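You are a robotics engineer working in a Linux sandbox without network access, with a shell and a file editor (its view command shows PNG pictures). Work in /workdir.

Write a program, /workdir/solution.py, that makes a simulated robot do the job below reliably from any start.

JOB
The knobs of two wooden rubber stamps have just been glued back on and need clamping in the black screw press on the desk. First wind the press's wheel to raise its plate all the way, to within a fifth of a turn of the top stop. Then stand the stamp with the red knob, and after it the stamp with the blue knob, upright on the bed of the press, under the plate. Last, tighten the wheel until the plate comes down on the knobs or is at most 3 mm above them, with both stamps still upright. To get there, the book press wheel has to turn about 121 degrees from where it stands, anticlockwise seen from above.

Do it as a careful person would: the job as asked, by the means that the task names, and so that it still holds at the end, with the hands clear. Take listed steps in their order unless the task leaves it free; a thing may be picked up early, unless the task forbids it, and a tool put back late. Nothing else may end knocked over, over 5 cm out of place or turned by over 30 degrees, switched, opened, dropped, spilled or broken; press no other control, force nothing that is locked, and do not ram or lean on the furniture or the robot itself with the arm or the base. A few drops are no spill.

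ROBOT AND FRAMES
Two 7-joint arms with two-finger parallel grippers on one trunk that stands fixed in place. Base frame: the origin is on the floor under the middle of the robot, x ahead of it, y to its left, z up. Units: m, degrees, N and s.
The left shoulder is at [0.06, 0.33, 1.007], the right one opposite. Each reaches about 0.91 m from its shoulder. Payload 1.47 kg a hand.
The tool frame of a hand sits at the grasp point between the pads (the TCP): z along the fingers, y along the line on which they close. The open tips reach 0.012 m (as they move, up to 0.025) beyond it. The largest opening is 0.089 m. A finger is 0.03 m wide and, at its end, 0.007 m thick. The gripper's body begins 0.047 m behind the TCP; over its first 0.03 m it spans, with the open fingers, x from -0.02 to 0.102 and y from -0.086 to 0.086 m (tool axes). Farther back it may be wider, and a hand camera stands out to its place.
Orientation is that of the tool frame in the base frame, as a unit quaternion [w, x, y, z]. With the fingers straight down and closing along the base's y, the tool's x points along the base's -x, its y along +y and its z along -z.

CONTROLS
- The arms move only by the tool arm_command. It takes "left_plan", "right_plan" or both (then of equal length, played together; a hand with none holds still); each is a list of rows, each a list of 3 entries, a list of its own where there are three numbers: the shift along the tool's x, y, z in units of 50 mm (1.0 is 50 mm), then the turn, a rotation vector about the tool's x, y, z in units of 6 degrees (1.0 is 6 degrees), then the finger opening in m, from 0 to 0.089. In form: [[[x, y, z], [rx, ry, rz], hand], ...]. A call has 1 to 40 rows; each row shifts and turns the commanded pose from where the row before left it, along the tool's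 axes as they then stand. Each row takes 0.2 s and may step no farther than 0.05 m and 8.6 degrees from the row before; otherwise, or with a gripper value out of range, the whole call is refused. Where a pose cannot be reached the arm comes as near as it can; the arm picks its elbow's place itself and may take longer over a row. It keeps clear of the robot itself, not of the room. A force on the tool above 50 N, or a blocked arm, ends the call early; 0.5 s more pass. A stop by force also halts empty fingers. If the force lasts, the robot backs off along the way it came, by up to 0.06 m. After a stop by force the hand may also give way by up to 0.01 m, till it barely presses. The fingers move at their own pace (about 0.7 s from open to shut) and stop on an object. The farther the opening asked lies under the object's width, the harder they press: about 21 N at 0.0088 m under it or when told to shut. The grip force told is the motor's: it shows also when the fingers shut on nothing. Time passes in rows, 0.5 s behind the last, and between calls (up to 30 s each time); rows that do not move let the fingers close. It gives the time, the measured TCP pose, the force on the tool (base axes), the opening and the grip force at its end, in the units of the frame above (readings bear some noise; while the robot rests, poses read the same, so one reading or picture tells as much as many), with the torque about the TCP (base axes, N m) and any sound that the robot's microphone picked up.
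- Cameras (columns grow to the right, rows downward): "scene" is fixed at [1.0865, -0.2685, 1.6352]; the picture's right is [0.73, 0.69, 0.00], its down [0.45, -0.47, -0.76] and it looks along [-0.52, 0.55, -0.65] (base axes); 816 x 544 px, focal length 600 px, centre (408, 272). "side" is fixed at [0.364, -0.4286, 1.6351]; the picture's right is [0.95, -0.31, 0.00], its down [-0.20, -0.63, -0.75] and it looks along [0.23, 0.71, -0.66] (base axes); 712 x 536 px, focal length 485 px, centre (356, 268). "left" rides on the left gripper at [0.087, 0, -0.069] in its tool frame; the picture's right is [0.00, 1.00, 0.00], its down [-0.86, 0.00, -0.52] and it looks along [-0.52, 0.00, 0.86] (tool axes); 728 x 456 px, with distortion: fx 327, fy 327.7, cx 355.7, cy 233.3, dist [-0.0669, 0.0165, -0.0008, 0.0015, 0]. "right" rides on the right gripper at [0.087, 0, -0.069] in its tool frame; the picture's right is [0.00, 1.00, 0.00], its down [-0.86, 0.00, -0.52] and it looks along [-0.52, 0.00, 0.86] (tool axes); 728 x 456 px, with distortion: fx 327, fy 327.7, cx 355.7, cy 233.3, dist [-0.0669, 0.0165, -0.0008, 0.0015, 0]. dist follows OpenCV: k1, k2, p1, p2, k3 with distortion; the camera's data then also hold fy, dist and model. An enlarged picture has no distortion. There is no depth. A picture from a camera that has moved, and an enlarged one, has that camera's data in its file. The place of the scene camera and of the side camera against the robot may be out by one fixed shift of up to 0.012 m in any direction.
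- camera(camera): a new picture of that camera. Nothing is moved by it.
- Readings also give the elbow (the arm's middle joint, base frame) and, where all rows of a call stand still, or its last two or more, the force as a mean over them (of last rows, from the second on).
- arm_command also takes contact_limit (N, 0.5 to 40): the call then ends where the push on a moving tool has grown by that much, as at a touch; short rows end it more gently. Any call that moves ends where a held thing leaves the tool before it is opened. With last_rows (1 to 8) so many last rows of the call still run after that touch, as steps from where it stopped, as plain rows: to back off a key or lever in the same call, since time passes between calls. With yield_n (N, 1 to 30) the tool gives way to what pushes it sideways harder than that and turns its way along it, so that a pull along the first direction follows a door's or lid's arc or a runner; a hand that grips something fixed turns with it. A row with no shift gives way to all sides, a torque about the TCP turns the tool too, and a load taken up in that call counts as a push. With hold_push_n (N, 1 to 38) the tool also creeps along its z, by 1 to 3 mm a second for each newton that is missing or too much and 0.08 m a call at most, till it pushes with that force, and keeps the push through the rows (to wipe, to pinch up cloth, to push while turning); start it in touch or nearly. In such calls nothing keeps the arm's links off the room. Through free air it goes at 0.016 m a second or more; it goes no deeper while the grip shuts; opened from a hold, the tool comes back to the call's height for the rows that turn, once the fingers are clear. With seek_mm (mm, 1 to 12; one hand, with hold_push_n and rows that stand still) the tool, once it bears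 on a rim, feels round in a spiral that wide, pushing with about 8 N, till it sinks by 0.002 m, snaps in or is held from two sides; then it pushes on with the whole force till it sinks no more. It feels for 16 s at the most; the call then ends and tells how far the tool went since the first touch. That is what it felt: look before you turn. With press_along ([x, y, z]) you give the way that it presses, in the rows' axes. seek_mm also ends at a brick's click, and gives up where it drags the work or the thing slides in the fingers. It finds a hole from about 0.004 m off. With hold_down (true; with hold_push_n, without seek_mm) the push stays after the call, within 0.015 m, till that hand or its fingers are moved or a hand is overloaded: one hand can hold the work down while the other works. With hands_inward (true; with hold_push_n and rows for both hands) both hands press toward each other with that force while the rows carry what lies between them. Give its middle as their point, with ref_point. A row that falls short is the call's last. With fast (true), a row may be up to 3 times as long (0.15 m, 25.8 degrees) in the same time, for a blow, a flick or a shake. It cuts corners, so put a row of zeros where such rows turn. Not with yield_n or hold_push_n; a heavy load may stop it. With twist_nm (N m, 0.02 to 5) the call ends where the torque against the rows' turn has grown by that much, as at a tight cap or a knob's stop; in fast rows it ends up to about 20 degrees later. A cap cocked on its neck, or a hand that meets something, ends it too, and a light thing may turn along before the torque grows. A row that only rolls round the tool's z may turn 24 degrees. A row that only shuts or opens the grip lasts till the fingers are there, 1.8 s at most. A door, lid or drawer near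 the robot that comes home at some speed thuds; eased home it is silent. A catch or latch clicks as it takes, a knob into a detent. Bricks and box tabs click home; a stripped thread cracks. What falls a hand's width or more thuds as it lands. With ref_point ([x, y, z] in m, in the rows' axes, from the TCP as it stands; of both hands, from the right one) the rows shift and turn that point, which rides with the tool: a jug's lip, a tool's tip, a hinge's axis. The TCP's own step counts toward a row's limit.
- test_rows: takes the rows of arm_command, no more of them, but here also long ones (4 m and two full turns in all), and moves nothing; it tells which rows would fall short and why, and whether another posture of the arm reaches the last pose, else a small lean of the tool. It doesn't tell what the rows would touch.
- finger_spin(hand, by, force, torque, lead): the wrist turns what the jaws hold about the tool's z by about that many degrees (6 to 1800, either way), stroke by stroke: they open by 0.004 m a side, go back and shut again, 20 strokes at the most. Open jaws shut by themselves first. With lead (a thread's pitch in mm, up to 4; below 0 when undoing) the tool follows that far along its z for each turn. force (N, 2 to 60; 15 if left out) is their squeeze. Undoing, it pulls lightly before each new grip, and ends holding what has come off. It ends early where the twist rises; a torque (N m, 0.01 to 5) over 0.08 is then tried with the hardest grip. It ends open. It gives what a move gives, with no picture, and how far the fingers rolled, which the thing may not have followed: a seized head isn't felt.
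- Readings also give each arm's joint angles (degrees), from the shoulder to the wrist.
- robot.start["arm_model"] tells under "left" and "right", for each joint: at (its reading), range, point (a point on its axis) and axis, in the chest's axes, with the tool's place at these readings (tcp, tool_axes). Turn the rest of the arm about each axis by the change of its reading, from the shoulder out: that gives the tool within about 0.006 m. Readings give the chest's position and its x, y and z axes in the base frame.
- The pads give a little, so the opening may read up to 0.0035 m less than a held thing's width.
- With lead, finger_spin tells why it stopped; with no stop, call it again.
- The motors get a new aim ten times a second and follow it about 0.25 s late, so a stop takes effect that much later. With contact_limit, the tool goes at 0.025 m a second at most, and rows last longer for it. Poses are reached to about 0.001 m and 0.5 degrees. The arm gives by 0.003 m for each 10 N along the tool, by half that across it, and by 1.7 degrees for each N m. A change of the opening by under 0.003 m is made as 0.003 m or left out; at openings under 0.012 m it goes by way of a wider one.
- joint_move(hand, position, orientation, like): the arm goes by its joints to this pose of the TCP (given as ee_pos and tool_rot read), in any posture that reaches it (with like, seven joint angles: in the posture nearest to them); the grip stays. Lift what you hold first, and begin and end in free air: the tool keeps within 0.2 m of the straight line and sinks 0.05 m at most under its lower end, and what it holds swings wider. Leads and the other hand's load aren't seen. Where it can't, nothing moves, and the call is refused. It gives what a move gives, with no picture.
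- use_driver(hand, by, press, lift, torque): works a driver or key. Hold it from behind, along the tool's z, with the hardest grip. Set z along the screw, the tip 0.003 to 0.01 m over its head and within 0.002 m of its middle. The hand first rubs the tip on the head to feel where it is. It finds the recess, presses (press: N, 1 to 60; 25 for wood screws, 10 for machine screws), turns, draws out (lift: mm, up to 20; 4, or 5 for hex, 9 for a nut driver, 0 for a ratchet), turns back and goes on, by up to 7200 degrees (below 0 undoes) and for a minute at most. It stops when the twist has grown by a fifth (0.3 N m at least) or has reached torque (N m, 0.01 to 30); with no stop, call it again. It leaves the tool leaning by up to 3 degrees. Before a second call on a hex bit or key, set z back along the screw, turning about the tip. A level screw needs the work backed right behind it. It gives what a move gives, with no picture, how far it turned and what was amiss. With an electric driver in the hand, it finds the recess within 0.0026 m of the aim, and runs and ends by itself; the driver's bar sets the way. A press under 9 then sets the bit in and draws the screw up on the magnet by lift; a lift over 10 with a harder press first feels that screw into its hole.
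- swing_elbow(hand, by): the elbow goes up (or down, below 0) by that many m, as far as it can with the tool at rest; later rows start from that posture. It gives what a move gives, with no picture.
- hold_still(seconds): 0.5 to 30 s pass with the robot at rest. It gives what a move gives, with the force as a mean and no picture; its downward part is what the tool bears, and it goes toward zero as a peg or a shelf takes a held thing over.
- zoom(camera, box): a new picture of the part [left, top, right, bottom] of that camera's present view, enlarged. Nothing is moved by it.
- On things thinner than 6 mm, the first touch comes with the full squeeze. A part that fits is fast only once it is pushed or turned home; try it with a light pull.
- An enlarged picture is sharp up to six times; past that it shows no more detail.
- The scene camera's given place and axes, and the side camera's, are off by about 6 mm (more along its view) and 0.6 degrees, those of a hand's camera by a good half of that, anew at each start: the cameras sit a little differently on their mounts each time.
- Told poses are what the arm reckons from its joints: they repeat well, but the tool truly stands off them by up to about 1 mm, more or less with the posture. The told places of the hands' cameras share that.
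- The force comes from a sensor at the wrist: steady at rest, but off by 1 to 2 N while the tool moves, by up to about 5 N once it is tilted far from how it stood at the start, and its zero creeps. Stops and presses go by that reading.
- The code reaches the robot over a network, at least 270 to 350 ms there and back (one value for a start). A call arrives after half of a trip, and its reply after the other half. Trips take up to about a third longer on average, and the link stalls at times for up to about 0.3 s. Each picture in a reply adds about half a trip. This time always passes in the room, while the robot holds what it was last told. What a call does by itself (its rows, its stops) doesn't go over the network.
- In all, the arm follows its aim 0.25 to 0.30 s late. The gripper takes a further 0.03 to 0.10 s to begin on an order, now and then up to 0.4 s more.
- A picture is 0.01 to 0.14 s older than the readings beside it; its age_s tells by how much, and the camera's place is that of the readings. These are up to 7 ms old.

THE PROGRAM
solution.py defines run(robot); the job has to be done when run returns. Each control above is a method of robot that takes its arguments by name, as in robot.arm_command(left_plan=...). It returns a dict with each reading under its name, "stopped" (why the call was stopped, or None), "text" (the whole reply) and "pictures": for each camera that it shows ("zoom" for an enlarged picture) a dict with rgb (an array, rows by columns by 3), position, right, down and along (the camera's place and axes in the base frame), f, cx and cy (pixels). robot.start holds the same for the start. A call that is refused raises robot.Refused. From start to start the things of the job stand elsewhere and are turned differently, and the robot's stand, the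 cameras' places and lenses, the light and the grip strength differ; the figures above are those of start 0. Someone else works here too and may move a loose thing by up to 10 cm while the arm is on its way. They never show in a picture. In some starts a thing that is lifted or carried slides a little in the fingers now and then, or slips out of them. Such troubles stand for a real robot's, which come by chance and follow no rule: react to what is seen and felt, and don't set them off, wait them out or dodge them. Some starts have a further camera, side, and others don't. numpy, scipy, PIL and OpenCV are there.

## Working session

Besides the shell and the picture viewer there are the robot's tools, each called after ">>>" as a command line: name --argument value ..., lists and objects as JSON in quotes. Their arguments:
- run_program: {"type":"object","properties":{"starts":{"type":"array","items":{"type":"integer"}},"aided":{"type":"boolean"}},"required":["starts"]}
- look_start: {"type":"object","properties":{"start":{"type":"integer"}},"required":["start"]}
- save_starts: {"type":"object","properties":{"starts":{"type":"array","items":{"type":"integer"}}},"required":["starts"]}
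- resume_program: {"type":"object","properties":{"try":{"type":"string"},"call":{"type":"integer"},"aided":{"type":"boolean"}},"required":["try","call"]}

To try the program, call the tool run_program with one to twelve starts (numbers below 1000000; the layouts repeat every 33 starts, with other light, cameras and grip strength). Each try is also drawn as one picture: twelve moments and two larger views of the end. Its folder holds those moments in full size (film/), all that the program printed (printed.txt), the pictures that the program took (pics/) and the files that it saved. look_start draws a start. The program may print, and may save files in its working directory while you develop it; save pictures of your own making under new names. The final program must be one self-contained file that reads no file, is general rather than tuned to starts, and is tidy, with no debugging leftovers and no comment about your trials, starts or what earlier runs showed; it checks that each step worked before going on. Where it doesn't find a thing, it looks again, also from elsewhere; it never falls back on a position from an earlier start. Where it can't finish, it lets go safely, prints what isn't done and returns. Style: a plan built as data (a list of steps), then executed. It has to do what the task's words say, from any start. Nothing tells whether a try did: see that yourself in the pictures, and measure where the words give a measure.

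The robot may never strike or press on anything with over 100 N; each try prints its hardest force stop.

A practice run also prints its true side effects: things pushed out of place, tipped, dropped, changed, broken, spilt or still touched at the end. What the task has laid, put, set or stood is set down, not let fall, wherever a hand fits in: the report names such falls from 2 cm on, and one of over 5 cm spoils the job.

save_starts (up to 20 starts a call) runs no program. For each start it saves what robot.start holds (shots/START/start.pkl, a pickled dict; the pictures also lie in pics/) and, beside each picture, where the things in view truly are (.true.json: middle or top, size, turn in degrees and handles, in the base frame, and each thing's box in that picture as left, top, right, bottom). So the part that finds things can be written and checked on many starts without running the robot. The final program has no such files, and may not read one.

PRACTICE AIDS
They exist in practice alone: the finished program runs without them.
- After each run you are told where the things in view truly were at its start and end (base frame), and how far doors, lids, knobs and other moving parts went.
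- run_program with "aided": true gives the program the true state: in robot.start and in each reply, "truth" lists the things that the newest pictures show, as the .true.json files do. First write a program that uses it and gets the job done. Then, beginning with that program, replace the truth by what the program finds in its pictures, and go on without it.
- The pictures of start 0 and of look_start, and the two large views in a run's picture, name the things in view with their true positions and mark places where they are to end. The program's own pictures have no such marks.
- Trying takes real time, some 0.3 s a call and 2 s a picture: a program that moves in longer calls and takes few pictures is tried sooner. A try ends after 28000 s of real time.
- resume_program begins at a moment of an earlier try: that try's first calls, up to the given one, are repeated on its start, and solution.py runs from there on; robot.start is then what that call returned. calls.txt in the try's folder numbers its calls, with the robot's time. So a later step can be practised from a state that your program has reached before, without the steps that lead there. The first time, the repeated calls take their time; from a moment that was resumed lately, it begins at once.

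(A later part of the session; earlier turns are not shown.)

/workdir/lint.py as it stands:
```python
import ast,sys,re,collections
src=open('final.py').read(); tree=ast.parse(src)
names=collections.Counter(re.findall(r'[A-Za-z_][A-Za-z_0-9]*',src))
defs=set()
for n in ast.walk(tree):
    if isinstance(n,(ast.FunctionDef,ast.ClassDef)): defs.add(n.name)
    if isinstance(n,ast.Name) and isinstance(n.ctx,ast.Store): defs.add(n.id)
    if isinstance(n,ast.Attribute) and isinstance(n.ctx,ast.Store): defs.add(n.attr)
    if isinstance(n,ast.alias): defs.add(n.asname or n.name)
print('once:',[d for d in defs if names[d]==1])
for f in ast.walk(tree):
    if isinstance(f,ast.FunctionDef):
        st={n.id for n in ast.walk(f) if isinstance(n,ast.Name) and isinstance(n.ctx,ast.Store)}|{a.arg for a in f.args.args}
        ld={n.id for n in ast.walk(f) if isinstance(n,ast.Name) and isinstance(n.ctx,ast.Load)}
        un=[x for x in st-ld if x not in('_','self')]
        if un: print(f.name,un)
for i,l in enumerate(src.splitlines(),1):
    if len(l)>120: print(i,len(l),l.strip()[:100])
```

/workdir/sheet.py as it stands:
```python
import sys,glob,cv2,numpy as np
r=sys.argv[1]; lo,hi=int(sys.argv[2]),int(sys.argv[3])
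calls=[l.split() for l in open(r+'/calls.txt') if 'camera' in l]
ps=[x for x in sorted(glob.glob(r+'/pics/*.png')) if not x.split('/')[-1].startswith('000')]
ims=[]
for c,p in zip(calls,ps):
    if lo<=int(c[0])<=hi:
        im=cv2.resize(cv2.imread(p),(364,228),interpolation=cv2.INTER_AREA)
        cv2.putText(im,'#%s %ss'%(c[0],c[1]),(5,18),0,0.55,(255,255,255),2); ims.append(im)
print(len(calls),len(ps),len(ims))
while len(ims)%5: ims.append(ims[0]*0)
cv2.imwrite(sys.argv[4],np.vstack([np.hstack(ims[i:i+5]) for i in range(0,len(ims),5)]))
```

View /workdir/view/a.png

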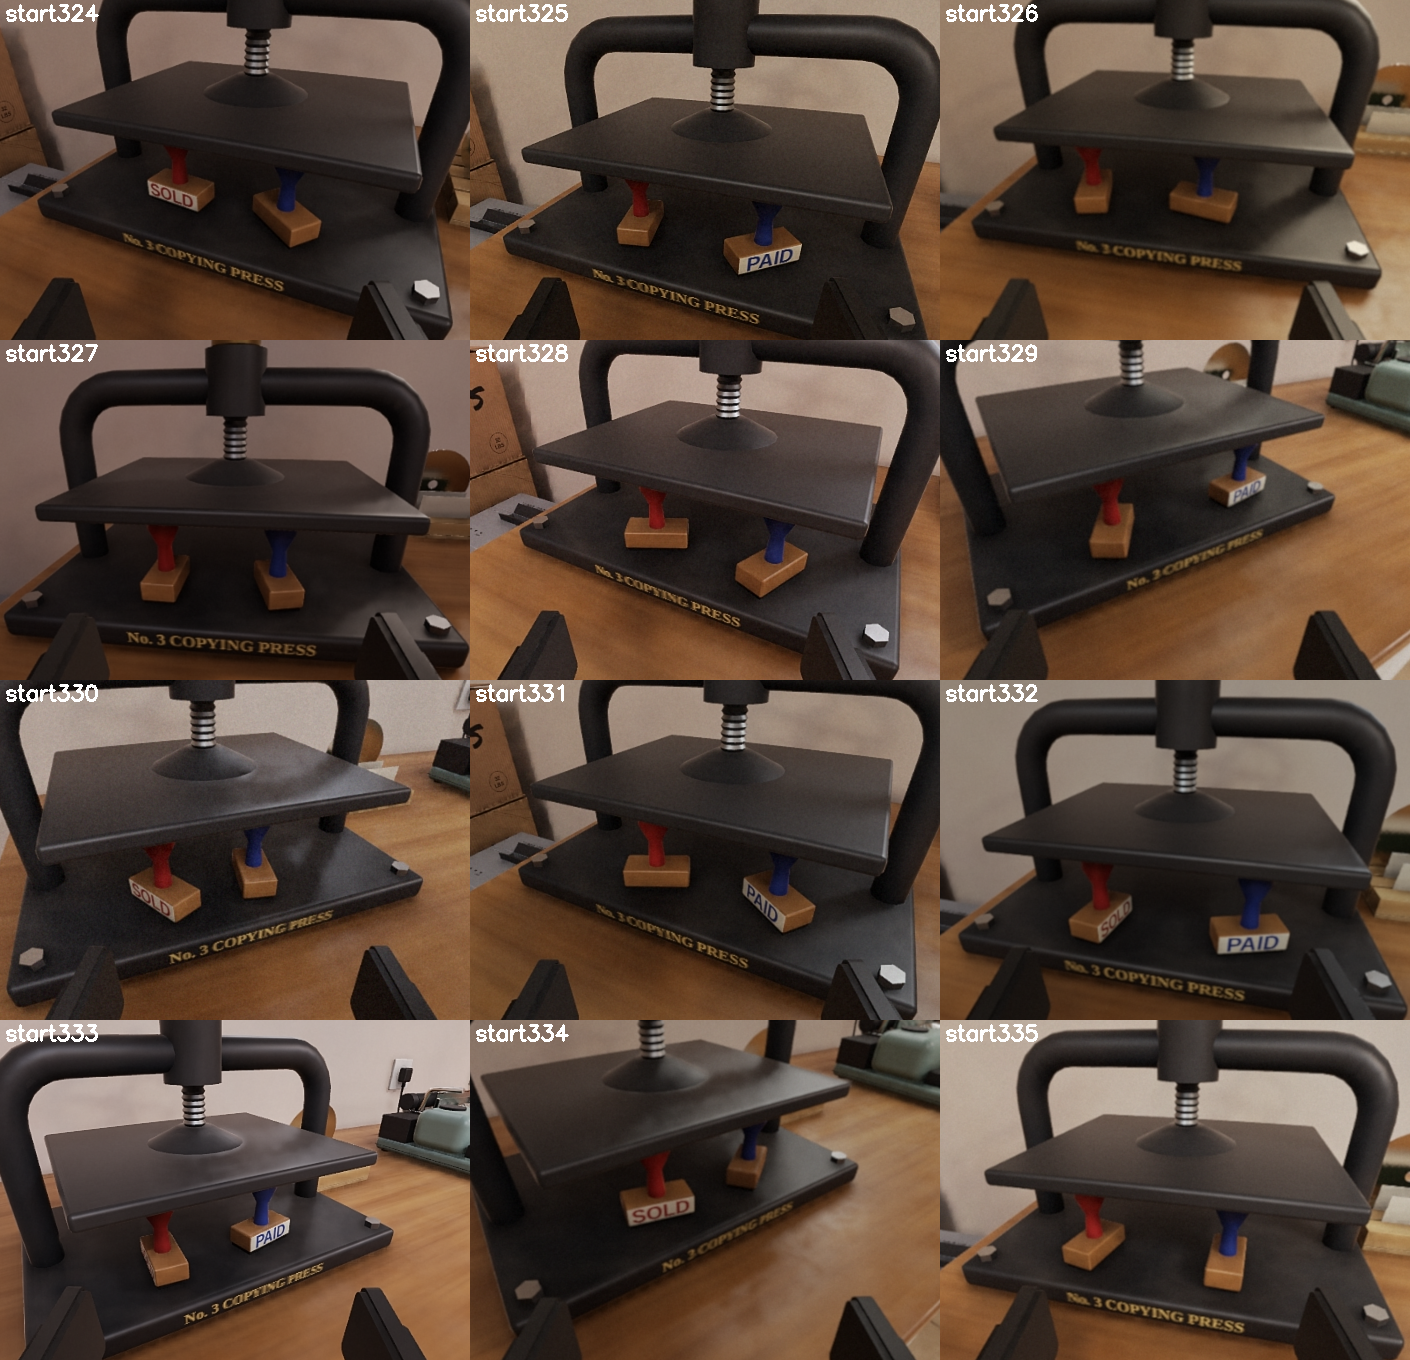

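View /workdir/view/b.png

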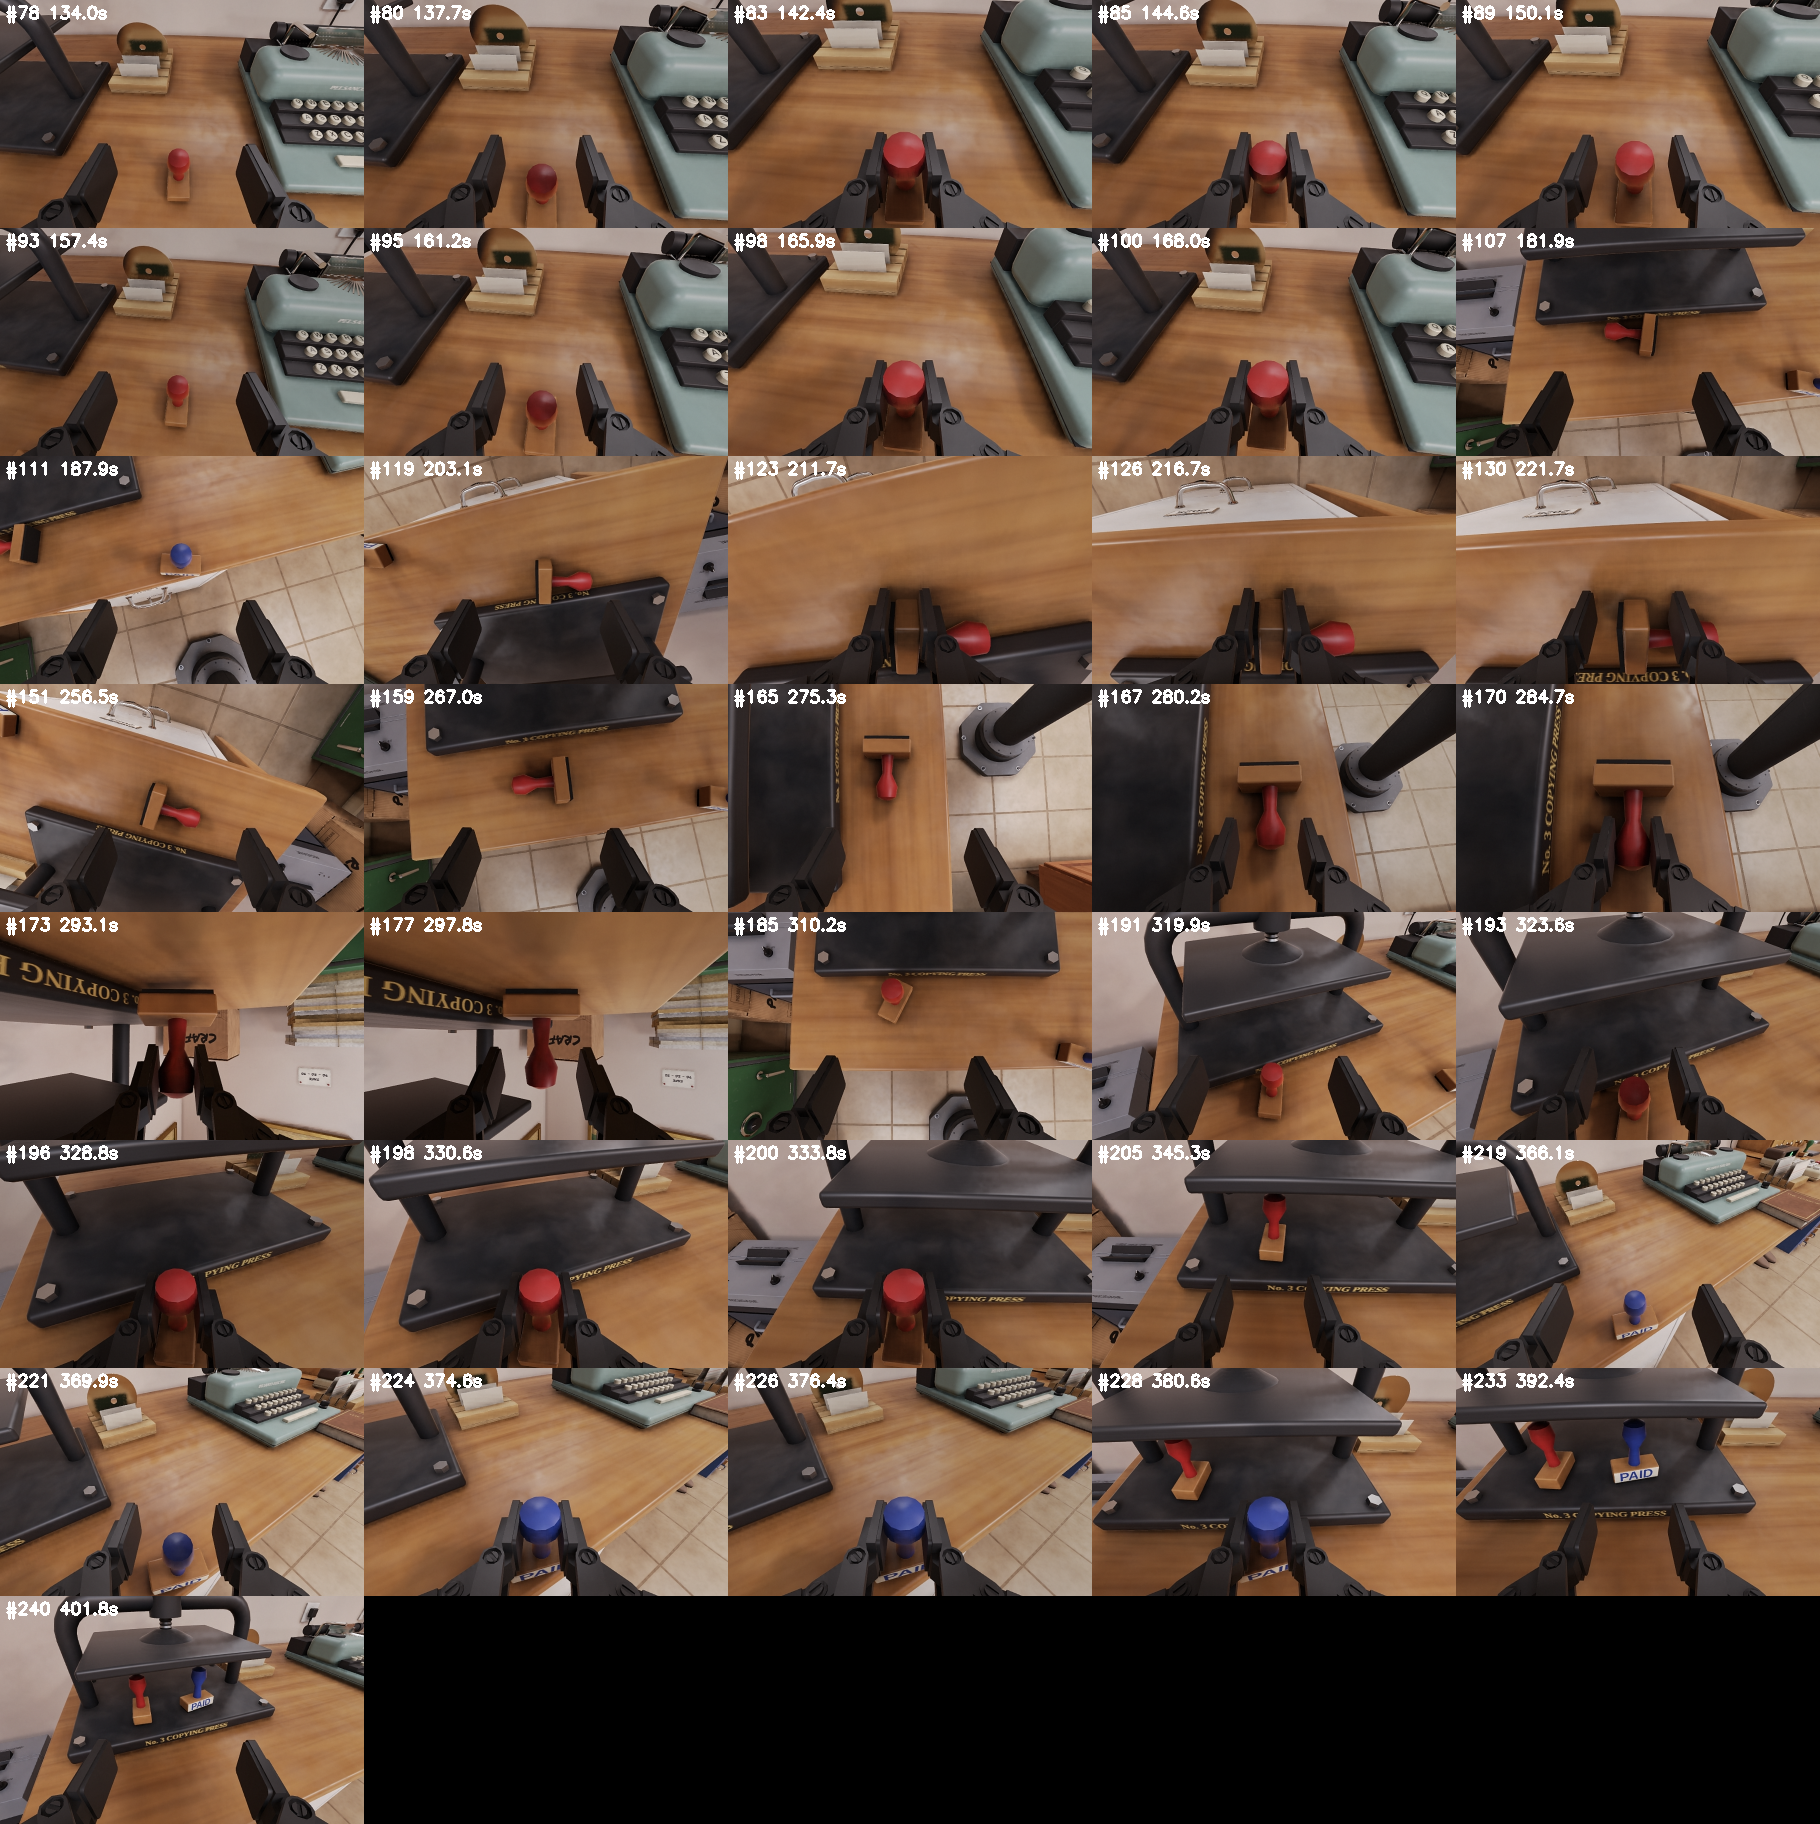

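View /workdir/view/c.png

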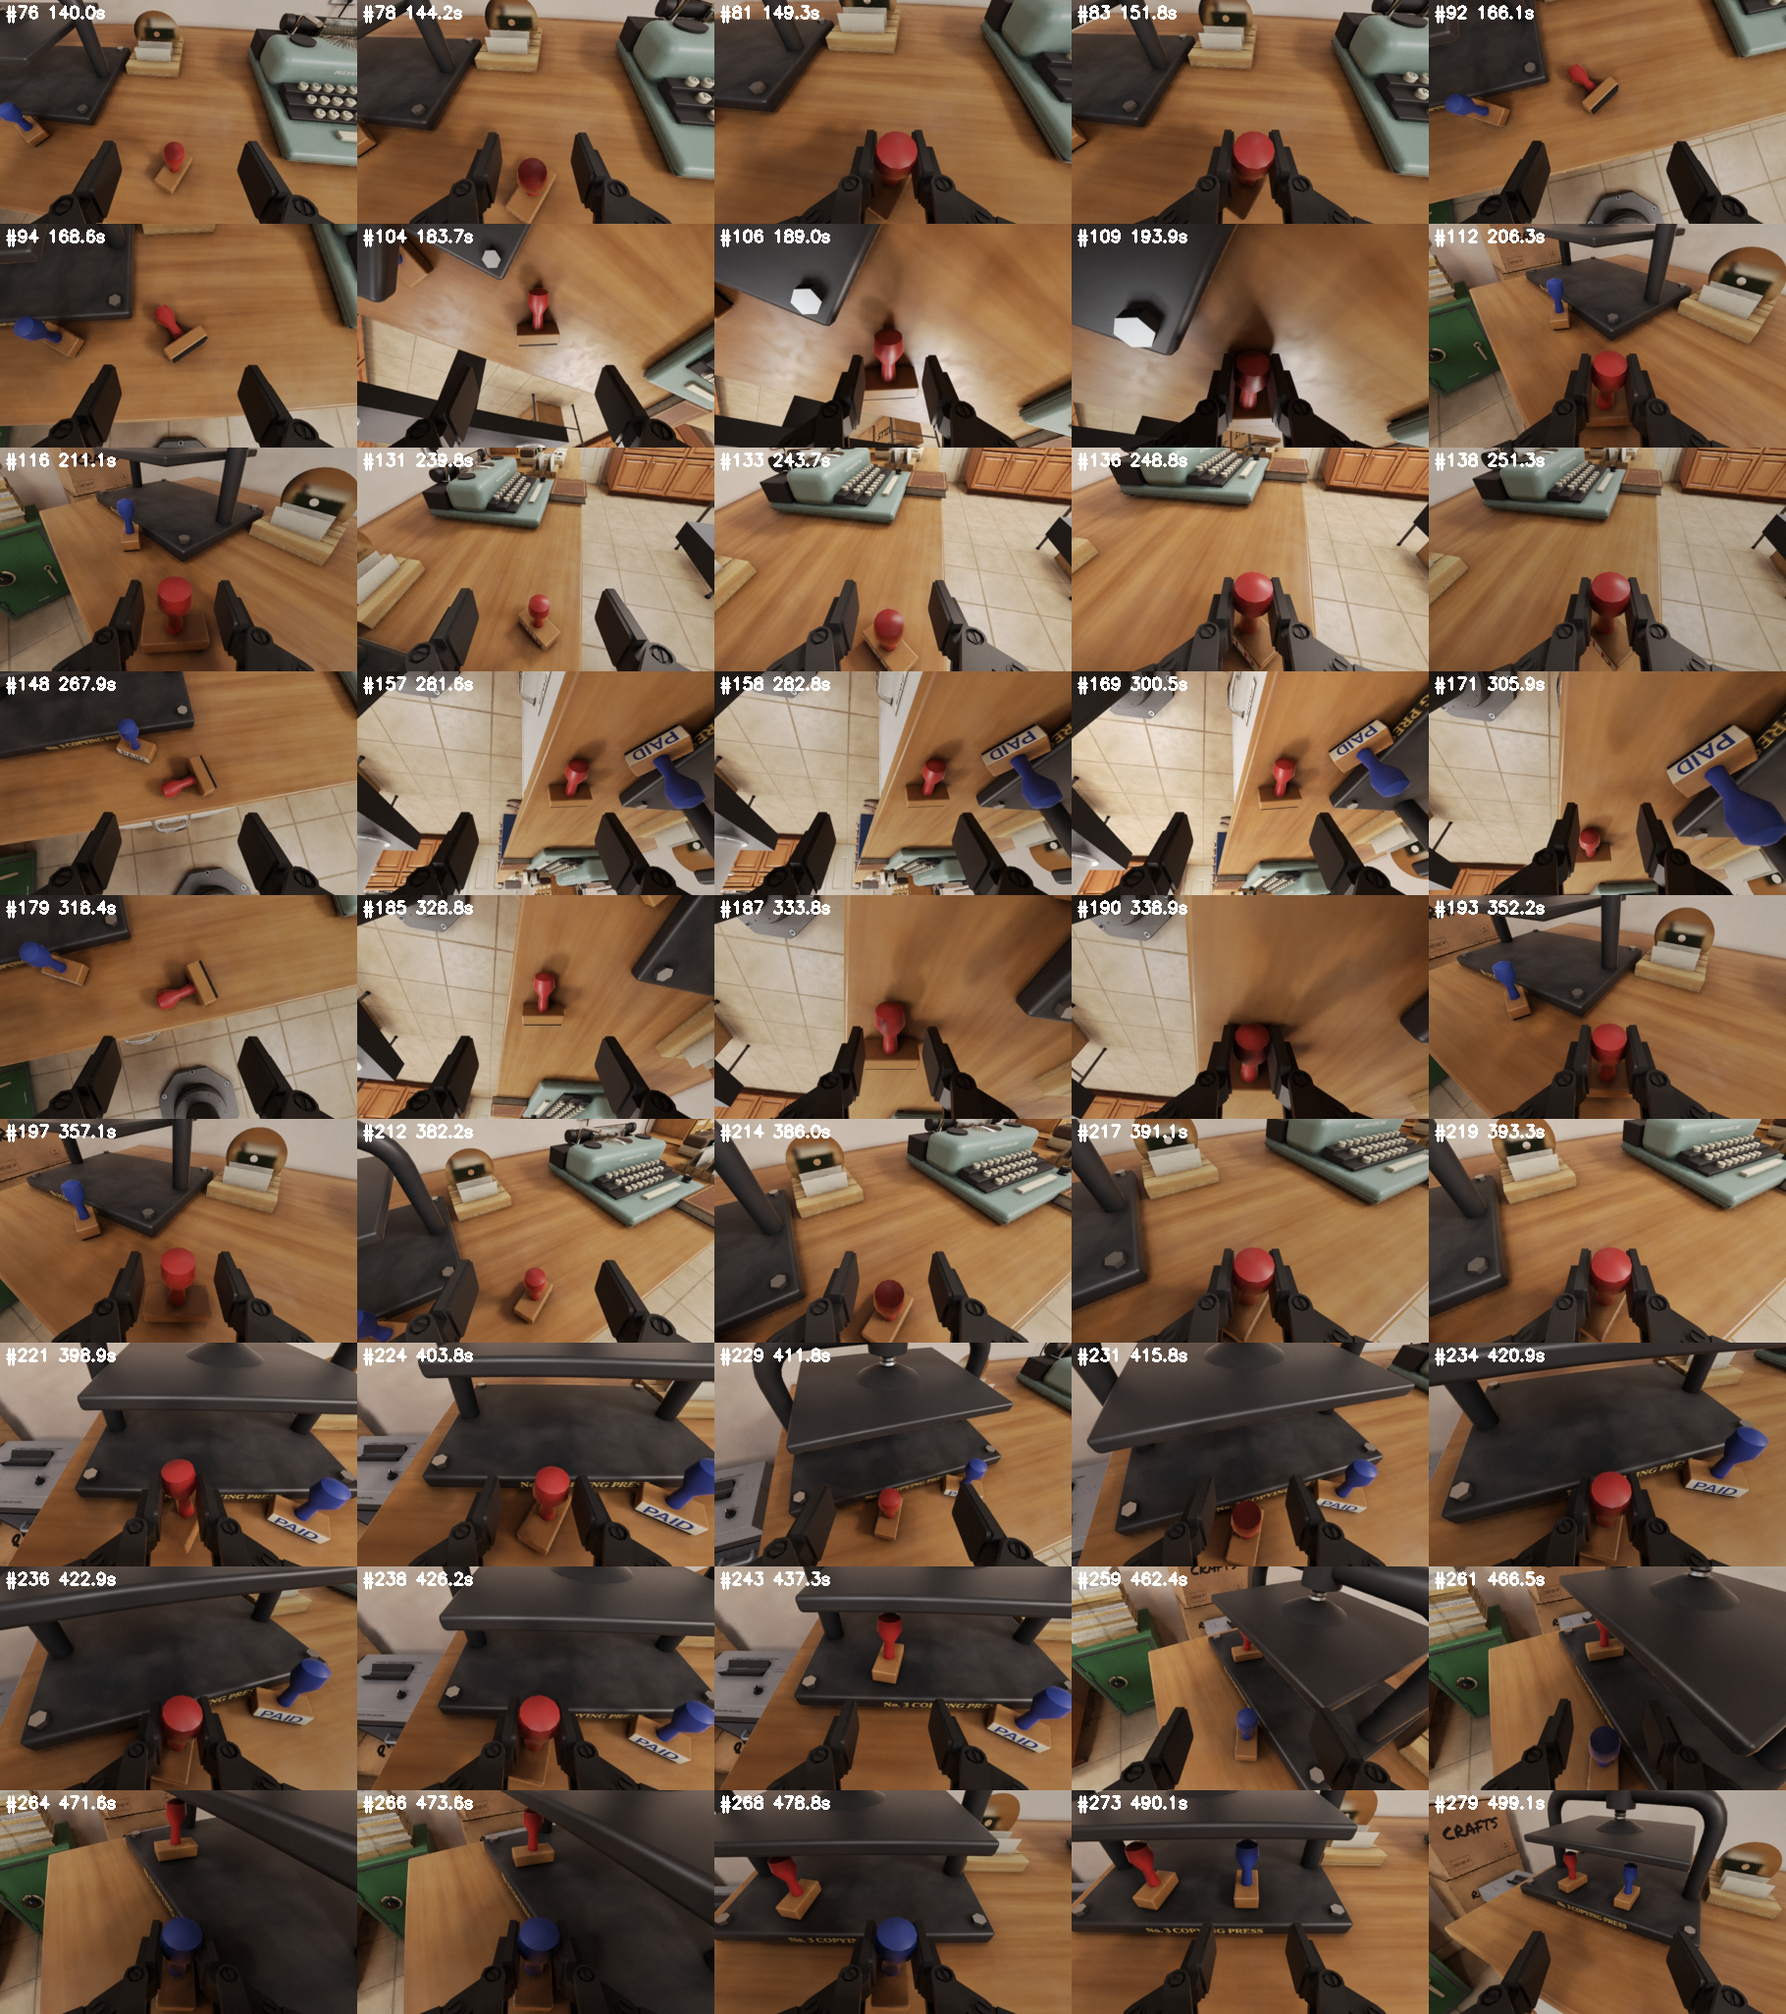

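```bash
cd /workdir && python3 sheet.py runs/035_start325 100 118 view/c1.png; python3 sheet.py runs/035_start325 138 152 view/c2.png; python3 sheet.py runs/035_start326 140 155 view/c3.png; python3 sheet.py runs/035_start330 112 128 view/c4.png; python3 sheet.py runs/035_start330 128 147 view/c5.png; python3 sheet.py runs/035_start331 91 112 view/c6.png; python3 - <<'E'
import cv2,numpy as np
cv2.imwrite('view/c.png',np.vstack([cv2.imread('view/c%d.png'%i)[:228] for i in range(1,7)]))
E
sed -n '131,140p' runs/035_start330/calls.txt; sed -n '94,103p' runs/035_start331/calls.txt; cmp solution.py runs/035_start335/solution.py && echo same; python3 lint.py; grep -n -i -E 'open\(|truth|aided|pickle|json|start [0-9]|trial|debug|todo' solution.py; grep -n 'print(' solution.py
```

```text
47 47 7
47 47 6
47 47 6
47 47 7
47 47 7
35 35 7
131 224.8 s arm_command
132 225.2 s camera
133 229.2 s arm_command
134 230.7 s arm_command
135 233.2 s arm_command
136 234.5 s arm_command
137 235.9 s arm_command
138 236.3 s camera
139 238.6 s arm_command
140 240.5 s joint_move
94 164.8 s arm_command
95 165.1 s camera
96 170.9 s arm_command
97 172.0 s arm_command
98 173.4 s arm_command
99 174.9 s arm_command
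100 177.0 s arm_command
101 177.4 s camera
102 180.0 s arm_command
103 181.8 s joint_move
same
once: ['run']
search_press ['row']
1029:                print(f"The {hand.side} hand could not be taken away: {why}.")
1396:            print(f"Could not {words}: {why}.")
1400:                print("Not done: " + "; ".join(step[0] for step in PLAN[index:]) + ".")
1403:    print("Done: both stamps stand under the plate, which is down on their knobs.")
```

View /workdir/view/c.png

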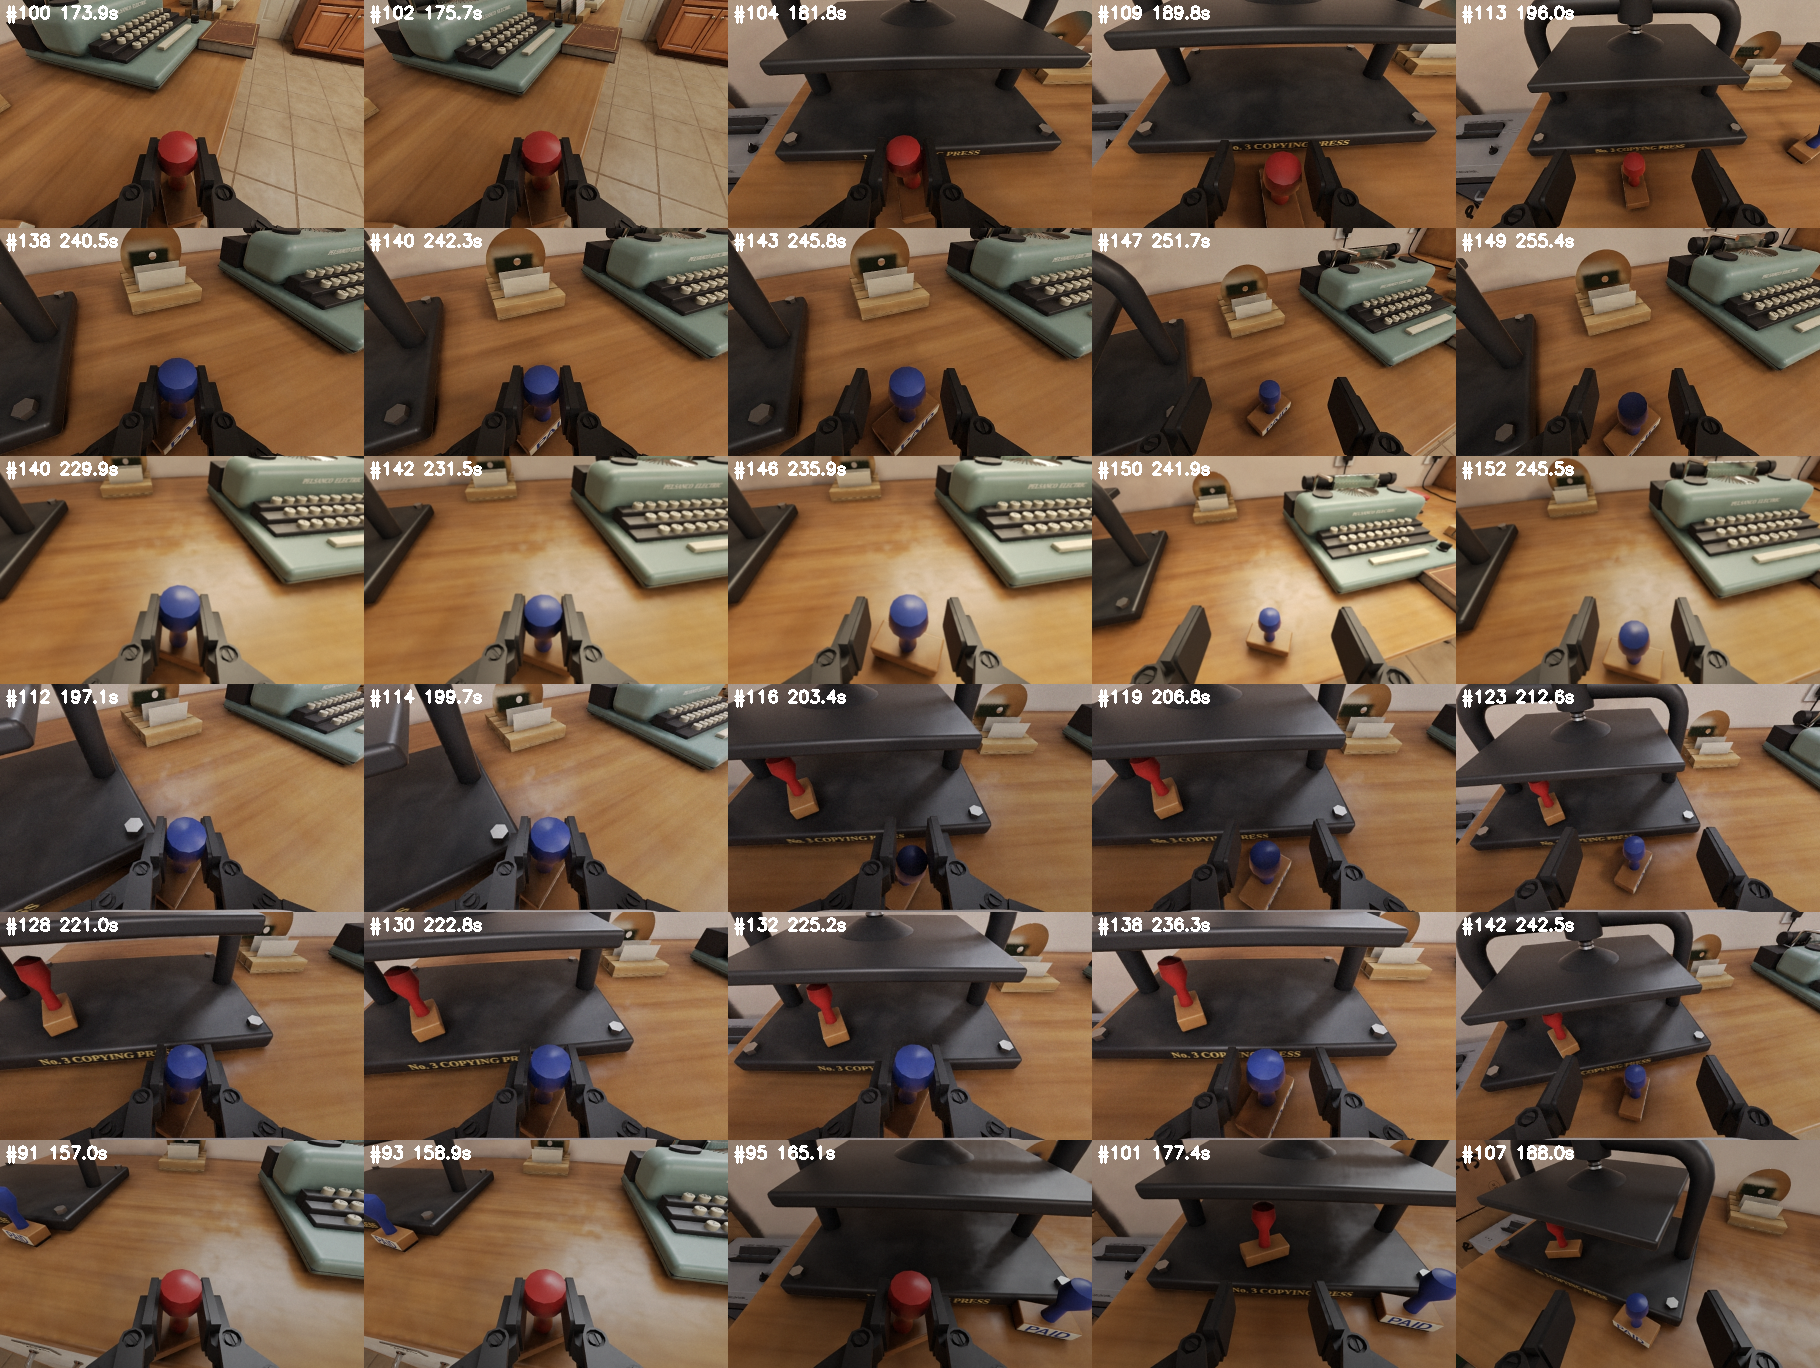

